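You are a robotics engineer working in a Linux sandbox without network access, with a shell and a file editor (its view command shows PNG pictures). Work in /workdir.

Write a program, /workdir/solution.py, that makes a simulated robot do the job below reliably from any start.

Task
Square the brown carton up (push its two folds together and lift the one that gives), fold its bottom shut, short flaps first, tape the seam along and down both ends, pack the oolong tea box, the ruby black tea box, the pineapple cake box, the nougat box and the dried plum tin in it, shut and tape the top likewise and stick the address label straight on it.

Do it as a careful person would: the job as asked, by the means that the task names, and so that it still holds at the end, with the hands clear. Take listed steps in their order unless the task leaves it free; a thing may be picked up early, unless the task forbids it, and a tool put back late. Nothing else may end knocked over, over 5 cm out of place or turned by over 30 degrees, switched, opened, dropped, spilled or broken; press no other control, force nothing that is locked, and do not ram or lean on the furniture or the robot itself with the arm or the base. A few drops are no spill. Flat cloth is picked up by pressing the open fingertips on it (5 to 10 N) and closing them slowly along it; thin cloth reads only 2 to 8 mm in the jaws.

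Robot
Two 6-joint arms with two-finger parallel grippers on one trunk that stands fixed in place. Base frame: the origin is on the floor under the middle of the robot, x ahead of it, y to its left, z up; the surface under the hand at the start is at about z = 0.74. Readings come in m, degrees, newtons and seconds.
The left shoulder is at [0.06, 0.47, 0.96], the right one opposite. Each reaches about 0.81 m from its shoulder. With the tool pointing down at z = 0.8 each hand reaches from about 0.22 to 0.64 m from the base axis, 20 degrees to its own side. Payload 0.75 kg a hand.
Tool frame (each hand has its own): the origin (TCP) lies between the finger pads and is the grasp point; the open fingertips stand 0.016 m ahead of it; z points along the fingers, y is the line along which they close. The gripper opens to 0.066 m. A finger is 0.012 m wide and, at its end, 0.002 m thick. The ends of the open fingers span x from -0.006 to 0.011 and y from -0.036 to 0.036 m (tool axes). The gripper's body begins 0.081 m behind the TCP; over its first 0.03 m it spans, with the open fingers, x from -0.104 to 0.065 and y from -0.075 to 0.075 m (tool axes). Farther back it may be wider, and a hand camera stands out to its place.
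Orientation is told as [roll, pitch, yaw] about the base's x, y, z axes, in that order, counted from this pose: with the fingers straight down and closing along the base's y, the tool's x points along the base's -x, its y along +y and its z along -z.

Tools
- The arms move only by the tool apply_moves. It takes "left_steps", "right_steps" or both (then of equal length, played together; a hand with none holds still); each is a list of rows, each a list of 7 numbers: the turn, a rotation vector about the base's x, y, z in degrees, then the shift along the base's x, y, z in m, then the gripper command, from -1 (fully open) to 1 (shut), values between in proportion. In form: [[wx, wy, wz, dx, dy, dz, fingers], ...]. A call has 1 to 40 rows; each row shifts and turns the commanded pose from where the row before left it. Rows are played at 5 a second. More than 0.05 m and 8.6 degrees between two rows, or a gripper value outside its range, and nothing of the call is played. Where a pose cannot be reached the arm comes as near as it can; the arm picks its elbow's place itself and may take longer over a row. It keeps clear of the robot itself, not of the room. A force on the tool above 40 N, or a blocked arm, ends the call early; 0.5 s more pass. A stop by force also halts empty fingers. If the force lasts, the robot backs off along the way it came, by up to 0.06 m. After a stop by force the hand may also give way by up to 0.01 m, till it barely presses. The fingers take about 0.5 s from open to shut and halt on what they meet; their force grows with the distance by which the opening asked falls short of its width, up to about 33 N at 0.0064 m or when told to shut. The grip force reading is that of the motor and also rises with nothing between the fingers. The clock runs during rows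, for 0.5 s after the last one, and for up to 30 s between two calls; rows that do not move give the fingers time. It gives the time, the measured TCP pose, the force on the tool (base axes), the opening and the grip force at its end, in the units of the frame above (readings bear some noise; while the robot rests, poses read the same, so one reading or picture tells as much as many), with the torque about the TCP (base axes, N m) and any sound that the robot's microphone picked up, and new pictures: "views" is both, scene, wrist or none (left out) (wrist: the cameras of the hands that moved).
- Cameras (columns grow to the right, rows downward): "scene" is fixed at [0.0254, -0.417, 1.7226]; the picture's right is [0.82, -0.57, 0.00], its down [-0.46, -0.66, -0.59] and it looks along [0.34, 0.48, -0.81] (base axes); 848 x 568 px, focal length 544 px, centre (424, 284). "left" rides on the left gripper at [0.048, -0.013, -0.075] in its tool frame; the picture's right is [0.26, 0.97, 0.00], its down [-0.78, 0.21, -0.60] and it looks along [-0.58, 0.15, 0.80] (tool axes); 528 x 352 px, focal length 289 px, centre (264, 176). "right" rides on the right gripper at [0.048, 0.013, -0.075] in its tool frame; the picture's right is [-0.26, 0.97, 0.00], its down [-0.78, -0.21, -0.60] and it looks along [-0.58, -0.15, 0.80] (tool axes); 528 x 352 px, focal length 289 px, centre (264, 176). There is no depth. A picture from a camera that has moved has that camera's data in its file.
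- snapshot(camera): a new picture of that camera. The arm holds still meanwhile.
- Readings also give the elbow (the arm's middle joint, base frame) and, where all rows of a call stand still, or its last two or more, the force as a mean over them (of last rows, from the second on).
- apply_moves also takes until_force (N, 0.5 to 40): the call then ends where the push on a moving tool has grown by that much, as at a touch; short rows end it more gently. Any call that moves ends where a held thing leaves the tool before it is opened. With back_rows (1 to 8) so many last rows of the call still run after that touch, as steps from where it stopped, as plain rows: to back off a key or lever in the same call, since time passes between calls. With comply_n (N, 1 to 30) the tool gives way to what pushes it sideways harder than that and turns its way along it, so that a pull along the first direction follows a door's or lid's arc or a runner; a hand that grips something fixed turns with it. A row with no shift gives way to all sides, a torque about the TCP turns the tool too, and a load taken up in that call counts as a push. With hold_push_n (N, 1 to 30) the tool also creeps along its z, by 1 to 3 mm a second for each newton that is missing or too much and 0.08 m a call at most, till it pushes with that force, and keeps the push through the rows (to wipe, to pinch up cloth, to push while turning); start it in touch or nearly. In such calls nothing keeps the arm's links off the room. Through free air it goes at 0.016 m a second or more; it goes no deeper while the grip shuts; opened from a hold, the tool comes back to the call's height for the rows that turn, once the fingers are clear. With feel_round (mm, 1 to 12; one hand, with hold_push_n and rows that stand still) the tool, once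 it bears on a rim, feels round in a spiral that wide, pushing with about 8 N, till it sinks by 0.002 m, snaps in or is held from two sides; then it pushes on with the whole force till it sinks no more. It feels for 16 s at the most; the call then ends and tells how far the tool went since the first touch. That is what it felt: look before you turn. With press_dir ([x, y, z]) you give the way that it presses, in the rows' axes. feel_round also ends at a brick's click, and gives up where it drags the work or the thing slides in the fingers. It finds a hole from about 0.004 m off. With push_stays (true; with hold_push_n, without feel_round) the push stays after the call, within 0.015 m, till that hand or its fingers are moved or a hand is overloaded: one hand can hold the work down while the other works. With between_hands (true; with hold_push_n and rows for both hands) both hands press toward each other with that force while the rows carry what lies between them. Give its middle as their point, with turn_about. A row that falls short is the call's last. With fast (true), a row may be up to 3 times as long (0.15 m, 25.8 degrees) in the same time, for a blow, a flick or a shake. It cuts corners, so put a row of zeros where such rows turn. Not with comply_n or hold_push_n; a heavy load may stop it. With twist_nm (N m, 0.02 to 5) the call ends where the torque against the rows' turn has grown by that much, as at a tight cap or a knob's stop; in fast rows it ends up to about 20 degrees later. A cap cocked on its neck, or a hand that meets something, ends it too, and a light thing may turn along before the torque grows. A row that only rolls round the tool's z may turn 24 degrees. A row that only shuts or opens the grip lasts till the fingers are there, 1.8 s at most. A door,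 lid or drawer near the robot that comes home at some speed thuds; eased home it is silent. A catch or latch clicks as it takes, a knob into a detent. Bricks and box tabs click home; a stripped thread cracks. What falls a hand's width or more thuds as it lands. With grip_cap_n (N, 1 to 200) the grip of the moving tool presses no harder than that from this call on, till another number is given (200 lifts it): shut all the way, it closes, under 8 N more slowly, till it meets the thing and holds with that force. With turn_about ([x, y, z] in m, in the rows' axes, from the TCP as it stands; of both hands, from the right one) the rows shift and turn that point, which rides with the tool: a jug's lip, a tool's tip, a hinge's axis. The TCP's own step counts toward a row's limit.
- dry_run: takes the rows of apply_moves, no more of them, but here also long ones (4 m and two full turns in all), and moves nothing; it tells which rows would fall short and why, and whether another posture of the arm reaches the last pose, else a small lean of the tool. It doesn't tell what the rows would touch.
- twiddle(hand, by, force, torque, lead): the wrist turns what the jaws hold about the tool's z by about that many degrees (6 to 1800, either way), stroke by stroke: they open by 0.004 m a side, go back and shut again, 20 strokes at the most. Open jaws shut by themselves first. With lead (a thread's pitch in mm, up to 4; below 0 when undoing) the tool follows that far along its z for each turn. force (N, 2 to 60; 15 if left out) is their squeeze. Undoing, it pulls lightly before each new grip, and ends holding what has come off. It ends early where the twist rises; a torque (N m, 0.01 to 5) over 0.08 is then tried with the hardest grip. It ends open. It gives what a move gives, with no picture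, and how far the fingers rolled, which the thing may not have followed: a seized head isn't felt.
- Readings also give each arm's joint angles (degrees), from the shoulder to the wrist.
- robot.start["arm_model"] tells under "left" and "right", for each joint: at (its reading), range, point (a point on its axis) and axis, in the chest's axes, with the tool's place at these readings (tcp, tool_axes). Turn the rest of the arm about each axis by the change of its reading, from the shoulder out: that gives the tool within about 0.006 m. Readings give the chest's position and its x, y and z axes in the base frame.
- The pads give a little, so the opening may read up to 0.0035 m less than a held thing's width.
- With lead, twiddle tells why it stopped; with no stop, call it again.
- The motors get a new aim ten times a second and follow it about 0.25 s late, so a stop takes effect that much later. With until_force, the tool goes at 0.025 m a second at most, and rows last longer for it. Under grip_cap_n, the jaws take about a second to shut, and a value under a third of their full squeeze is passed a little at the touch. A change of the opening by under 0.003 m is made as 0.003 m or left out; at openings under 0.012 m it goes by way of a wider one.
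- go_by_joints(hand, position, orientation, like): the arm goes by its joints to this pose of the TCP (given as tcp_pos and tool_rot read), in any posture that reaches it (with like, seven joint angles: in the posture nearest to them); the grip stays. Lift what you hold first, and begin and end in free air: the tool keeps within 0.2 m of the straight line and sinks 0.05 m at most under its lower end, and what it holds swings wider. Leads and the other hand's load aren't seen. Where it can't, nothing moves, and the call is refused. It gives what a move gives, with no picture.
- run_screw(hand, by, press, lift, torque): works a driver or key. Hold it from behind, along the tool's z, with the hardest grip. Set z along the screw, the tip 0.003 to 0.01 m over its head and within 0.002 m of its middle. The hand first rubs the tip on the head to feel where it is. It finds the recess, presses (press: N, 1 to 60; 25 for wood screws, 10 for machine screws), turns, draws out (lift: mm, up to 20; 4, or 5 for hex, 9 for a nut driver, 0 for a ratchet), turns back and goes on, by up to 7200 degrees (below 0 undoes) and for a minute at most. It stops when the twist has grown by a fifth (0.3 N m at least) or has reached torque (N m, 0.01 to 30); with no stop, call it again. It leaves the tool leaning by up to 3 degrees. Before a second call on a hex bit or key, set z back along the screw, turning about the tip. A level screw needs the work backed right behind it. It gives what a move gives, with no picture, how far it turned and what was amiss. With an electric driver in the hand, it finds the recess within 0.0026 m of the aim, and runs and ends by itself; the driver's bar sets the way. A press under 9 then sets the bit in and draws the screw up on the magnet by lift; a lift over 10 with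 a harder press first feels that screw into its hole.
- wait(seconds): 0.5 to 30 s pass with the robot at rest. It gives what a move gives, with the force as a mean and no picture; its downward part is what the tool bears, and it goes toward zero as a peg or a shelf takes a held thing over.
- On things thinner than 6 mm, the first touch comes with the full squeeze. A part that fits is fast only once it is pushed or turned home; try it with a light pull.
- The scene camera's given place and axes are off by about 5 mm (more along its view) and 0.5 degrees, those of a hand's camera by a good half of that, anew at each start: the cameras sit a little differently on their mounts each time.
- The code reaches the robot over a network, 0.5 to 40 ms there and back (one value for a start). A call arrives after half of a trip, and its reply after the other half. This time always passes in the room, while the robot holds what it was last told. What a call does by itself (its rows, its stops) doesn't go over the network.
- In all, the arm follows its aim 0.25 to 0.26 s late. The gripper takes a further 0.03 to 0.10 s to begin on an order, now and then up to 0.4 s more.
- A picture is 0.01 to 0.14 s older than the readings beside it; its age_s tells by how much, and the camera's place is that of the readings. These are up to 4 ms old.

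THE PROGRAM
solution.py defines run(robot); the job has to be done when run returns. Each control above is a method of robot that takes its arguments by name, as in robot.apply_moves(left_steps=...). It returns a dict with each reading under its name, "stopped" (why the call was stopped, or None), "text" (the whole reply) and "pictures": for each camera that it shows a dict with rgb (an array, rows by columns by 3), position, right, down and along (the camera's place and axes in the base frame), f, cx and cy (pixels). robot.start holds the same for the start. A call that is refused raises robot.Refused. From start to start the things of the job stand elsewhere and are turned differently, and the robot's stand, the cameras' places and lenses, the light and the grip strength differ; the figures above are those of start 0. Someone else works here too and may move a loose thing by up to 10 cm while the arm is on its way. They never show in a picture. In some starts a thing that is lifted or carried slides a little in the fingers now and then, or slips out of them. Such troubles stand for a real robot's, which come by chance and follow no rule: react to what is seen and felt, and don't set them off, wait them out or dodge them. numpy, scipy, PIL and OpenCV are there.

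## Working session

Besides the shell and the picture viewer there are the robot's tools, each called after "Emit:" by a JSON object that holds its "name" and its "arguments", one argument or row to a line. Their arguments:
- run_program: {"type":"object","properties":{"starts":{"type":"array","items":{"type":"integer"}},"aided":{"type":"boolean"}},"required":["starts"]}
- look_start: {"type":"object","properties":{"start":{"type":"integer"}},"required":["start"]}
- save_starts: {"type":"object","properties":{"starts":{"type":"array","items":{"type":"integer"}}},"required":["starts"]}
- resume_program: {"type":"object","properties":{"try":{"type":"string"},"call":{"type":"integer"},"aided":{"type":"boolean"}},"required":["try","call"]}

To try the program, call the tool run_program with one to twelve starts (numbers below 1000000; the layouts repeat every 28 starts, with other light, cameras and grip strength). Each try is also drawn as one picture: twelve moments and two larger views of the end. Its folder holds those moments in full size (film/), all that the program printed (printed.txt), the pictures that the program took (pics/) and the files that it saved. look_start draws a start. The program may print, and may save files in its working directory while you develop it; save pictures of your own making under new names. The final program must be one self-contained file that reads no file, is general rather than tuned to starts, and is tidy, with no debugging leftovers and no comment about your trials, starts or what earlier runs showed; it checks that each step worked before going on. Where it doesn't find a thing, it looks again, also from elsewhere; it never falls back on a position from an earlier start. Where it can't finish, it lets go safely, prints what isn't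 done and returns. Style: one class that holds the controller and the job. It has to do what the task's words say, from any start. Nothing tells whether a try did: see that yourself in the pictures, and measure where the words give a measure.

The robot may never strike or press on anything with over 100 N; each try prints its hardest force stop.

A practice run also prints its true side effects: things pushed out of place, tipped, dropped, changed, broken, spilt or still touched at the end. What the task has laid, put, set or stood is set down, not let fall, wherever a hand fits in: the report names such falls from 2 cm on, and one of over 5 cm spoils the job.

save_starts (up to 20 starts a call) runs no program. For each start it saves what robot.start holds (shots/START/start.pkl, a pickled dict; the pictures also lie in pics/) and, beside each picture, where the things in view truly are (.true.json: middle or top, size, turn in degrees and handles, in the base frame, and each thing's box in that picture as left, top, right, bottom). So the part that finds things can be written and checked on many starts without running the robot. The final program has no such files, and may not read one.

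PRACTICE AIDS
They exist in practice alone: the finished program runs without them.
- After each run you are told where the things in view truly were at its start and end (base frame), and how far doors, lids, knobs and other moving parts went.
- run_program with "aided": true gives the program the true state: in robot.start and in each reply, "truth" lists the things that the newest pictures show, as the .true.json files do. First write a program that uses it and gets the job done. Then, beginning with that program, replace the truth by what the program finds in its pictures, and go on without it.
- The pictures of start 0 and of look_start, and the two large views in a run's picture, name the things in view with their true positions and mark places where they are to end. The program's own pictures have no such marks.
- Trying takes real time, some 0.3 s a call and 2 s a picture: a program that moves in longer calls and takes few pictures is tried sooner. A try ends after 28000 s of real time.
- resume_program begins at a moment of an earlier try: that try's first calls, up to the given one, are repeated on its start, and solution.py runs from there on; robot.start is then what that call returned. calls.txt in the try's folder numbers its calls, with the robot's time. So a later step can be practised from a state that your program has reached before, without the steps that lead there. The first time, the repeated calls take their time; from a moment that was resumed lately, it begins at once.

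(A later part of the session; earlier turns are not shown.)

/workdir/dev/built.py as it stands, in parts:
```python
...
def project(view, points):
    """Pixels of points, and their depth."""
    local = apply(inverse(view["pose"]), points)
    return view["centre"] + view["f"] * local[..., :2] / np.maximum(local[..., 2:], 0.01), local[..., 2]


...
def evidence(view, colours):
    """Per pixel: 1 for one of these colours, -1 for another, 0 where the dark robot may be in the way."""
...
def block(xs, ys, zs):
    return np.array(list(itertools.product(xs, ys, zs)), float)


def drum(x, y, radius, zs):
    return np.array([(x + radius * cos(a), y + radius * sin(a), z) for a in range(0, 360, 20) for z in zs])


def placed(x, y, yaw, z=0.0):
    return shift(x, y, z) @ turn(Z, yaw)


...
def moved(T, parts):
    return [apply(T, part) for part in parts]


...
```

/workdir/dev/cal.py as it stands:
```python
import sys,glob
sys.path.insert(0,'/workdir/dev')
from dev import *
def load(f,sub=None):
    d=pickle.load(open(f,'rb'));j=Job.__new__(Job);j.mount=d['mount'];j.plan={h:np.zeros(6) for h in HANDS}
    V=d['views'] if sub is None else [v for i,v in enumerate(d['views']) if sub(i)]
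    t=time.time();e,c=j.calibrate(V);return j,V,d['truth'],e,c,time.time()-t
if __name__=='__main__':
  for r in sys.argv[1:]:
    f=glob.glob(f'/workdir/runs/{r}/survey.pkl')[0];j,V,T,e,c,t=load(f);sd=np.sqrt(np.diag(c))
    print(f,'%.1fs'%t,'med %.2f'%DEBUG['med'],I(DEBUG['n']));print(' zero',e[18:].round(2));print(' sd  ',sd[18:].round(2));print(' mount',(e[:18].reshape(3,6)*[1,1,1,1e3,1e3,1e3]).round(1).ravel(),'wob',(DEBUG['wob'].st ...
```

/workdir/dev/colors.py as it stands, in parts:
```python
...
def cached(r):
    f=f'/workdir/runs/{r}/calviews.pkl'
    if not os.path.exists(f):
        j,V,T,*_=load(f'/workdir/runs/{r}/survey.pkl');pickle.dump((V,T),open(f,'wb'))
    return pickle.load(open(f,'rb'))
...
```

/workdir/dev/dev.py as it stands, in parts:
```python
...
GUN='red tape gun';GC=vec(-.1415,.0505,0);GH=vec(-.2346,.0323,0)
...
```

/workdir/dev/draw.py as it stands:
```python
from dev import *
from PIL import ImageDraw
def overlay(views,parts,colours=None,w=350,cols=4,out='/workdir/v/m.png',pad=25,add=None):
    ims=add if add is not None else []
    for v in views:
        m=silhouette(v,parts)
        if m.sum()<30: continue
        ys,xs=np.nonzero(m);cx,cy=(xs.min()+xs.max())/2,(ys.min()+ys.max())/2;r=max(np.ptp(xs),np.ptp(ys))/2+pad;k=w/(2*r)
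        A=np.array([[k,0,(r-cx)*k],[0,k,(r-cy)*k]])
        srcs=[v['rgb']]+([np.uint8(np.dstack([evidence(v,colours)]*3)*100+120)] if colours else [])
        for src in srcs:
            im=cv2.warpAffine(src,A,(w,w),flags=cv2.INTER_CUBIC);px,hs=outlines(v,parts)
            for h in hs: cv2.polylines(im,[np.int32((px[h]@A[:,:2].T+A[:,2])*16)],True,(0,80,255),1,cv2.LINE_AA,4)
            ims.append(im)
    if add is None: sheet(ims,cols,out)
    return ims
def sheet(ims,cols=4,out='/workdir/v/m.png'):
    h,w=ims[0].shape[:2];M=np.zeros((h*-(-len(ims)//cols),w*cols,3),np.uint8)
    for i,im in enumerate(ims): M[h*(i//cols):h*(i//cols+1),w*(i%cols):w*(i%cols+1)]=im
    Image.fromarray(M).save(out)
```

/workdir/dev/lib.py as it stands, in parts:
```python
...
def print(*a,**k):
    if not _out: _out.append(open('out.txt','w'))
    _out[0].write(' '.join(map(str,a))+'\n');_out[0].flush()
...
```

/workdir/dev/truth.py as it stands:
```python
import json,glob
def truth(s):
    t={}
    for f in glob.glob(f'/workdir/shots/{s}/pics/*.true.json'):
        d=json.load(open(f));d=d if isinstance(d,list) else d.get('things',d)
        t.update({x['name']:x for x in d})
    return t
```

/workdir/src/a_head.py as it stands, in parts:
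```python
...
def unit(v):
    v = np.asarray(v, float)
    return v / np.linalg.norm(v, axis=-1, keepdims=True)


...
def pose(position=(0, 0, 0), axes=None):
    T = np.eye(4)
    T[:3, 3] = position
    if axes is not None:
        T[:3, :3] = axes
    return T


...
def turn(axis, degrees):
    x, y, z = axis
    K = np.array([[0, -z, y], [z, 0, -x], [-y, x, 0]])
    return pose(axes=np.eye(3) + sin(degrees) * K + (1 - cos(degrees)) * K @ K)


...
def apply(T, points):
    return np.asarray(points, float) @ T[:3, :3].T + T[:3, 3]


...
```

View /workdir/v/m.png

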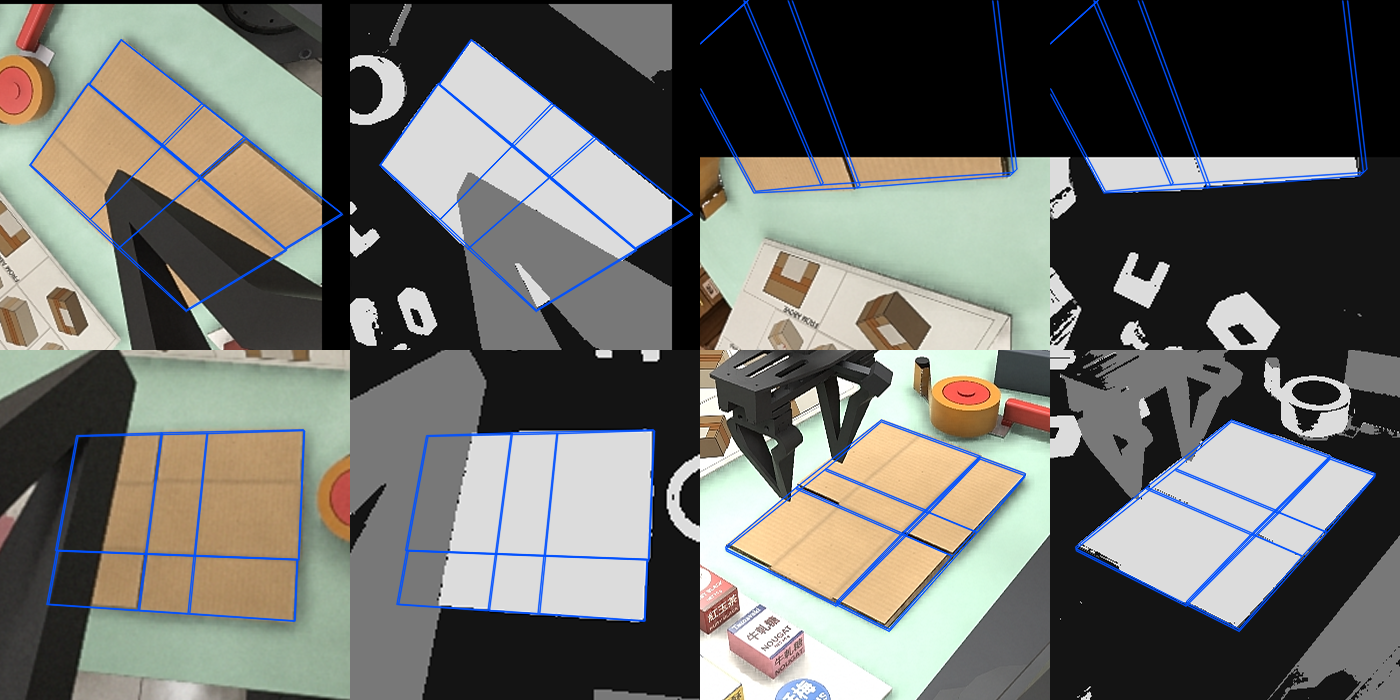

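```bash
cd /workdir; cat > /tmp/t.py <<'E'
import sys;sys.path.insert(0,'/workdir/dev')
from colors import *
from draw import *
G={'oolong tea box':('green',.052,.09,.038),'ruby black tea box':('red',.052,.09,.038),'pineapple cake box':('yellow',.052,.068,.034),'nougat box':('pink',.052,.068,.034),'dried plum tin':('blue',.055,0,.038)}
ims=[]
for s in(0,4,16,23):
    V,T=cached(f'059_start{s}');t=T[GUN]
    F=pose(t['centre'])@turn(Z,t['yaw'])@pose(-GC)
    def sh(p):
        x,y,yaw,hu,hv,l,a,b,ang,r,z=p
        return moved(placed(x,y,yaw,F[2,3]),[apply(placed(hu,hv,ang),block((-l,l),(-a,a),(-b,b))),drum(-.103,.0605,r,(z-.001,z))])
    p,q,sd=fit(V,['red'],sh,(F[0,3],F[1,3],t['yaw'],*GH[:2],.065,.011,.014,0,.036,.025),(.01,.01,.3,.005,.003,.01,.004,.004,8,.004,.004),False)
    print(s,F[2,3],((p[:3]-(*F[:2,3],t['yaw']))*(1e3,1e3,1)).round(1),p[3:].round(4),'q%.2f'%q)
    if s==16: overlay([V[i] for i in(2,13,12,20)],sh(p),add=ims)
    if 'address label' in T:
        t=T['address label'];sh=lambda p:[apply(placed(*p,.815),block((-.057,.057),(-.038,.038),(0,)))]
        p,q,sd=fit(V,['white'],sh,(.45,t['centre'][1]+.04,0),(.1,.1,25));print('  label',((p-(*t['centre'][:2],t['yaw']+90))*(1e3,1e3,1)).round(1),'q%.2f'%q,(sd*(1e3,1e3,1)).round(1))
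        if s==23: overlay([V[i] for i in(7,13,3,20)],sh(p),['white'],add=ims)
    for n,(c,w,l,h) in G.items():
        t=T[n];part=block((-l/2,l/2),(-w/2,w/2),(0,h)) if l else drum(0,0,w/2,(0,h));sh=lambda p:[apply(placed(*p,.747),part)]
        p,q,sd=fit(V,[c],sh,(.45,t['centre'][1]+.04,0),(.15,.12,30));print('  ',c,((p-(*t['centre'][:2],t['yaw']+90))*(1e3,1e3,1)).round(1),'q%.2f'%q,(sd*(1e3,1e3,1)).round(1),end='')
    print()
sheet(ims[:12])
E
python3 /tmp/t.py
```

```text
0 0.769 [-2.6 -4.  -0. ] [-0.2268  0.0343  0.0634  0.0101  0.0129  0.0693  0.0357  0.0251] q0.87
  label [-0.8 -0.7 -1.8] q0.43 [0.5 0.5 0.7]
   green [-69.   23.9   4.7] q0.04 [ 8.8 19.4 27.6]   red [ 0.4 -2.4 -0.4] q0.37 [1.  0.6 1.7]   yellow [-5.6 -4.5 -1.3] q0.33 [0.8 1.4 2.8]   pink [ 5.8 -2.  -8.8] q0.29 [1.1 0.9 3.1]   blue [6.3 5.2 7.2] q0.65 [ 1.   2.2 16.6]
4 0.769 [-4.   3.7  0.1] [-0.2272  0.027   0.0632  0.0105  0.013  -0.2341  0.0367  0.0306] q0.82
  label [ 2.6 -1.8 -3.4] q0.41 [2.2 1.3 1.8]
   green [-79.6  38.8  -5.5] q0.04 [4.5 6.4 9.3]   red [-7.5  3.   3.5] q0.26 [0.7 0.7 1.7]   yellow [1.3 3.  0.8] q0.43 [0.7 0.5 1.4]   pink [-1.   2.8 -1.8] q0.33 [0.8 0.5 1.4]   blue [-4.5  2.4 -1.8] q0.58 [0.4 0.5 7.1]
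16 0.769 [ 0.4  1.9 -0. ] [-0.2265  0.0337  0.0638  0.0091  0.0183  0.1203  0.036   0.029 ] q0.82
  label [4.5 2.5 0.8] q0.41 [0.4 0.4 0.5]
   green [-71.1  33.9   5.1] q0.06 [ 4.9 10.  14.4]   red [-1.4  5.8  1.1] q0.47 [1.  0.9 2.1]   yellow [-10.9  23.7  14.9] q0.14 [ 2.7  5.2 10.5]   pink [ 1.8  5.4 -2.8] q0.50 [1.3 1.9 3.6]   blue [0.9 9.5 8.5] q0.60 [ 1.2  2.7 21.2]
23 0.769 [-0.8  1.5  0. ] [-0.2273  0.0316  0.0641  0.0095  0.0153  0.8035  0.0363  0.0273] q0.92
  label [4.3 1.2 0.8] q0.53 [0.4 0.3 0.5]
   green [-46.9  33.5   4.6] q0.08 [ 3.9  6.6 10.8]   red [-3.3  9.3 -1.4] q0.31 [1.  1.2 2.2]   yellow [52.4 50.7 -2.3] q0.03 [ 6.3  7.1 15.4]   pink [ 2.2 -0.5  0.2] q0.35 [0.8 0.8 1.7]   blue [ 0.5  2.8 11.4] q0.41 [0.7 0.8 9.7]
```

View /workdir/v/m.png

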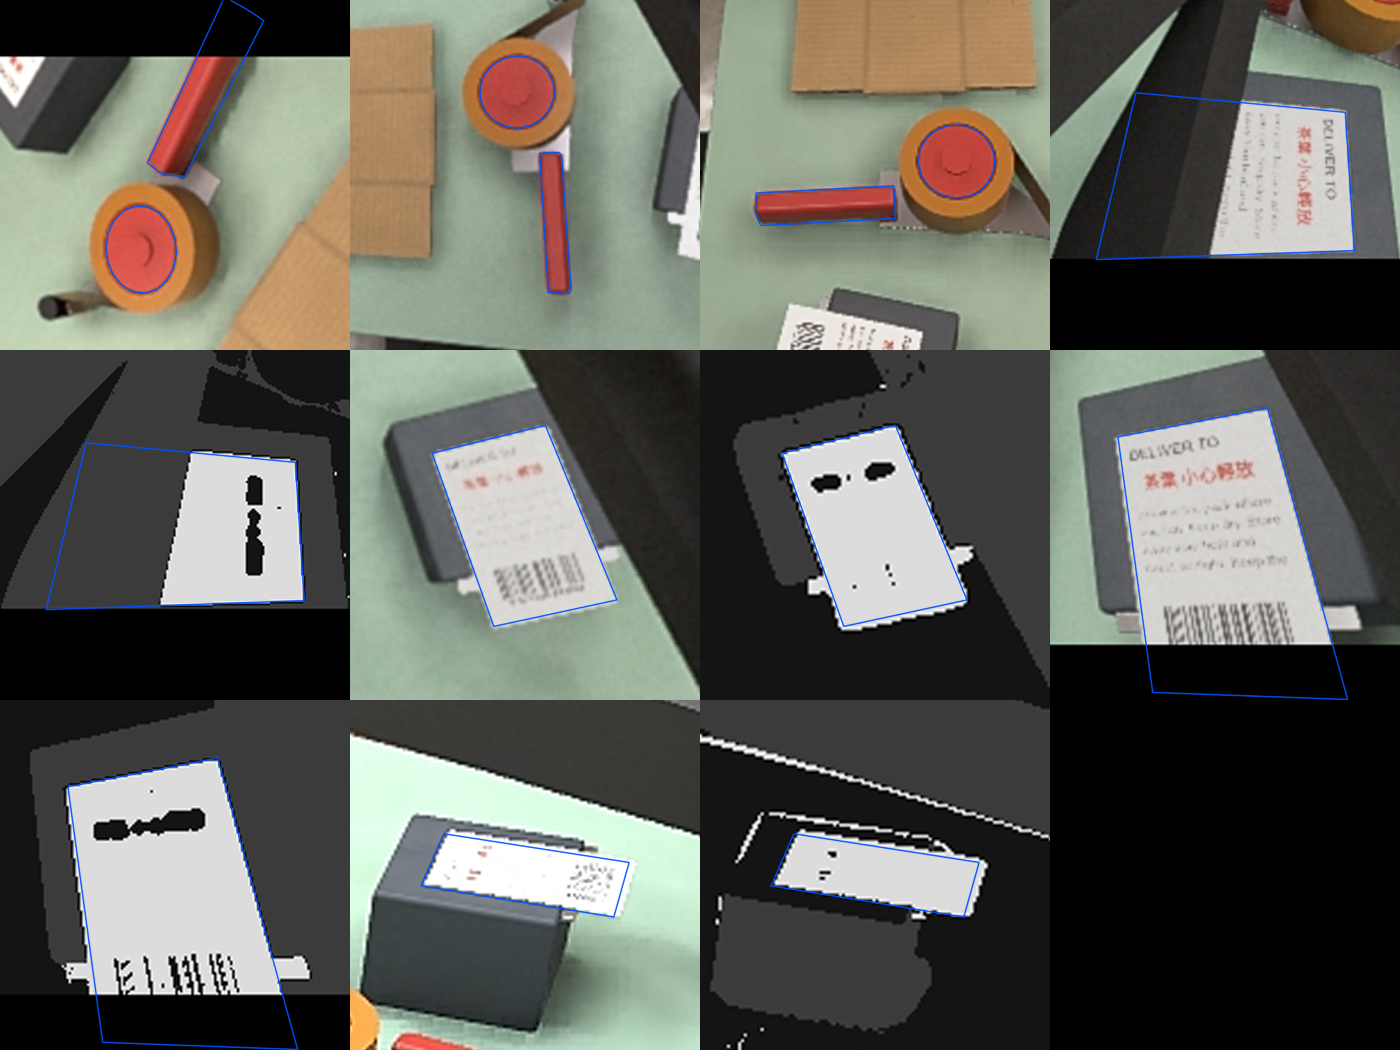

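```bash
cd /workdir; cat > /tmp/t.py <<'E'
import sys;sys.path.insert(0,'/workdir/dev')
from colors import *
from draw import *
ims=[]
for s in(4,16,23):
    V,T=cached(f'059_start{s}');c=vec(*T['white parts board']['centre'])
    def sc(v):
        px,d=project(v,c)
        if d<.1 or not(60<px[0]<460 and 40<px[1]<310): return -1
        return abs(unit(c-v['pose'][:3,3])[2])/d**.5*(v['rgb'][int(px[1]),int(px[0])].max()>90)
    for v in (max(V[:-1],key=sc),V[-1]):
        px,d=project(v,c);r=v['f']*.17/d;k=175/r;A=np.array([[k,0,(r-px[0])*k],[0,k,(r-px[1])*k]])
        col=np.uint8(np.dstack([evidence(v,[])]*3)*60+60)
        for n,rgb in dict(red=(255,0,0),pink=(255,150,200),green=(0,200,0),yellow=(255,255,0),blue=(0,0,255)).items(): col[evidence(v,[n])>0]=rgb
        ims+=[cv2.warpAffine(x,A,(350,350),flags=cv2.INTER_CUBIC) for x in(v['rgb'],col)]
sheet(ims)
E
python3 /tmp/t.py
```

```text
(no output)
```

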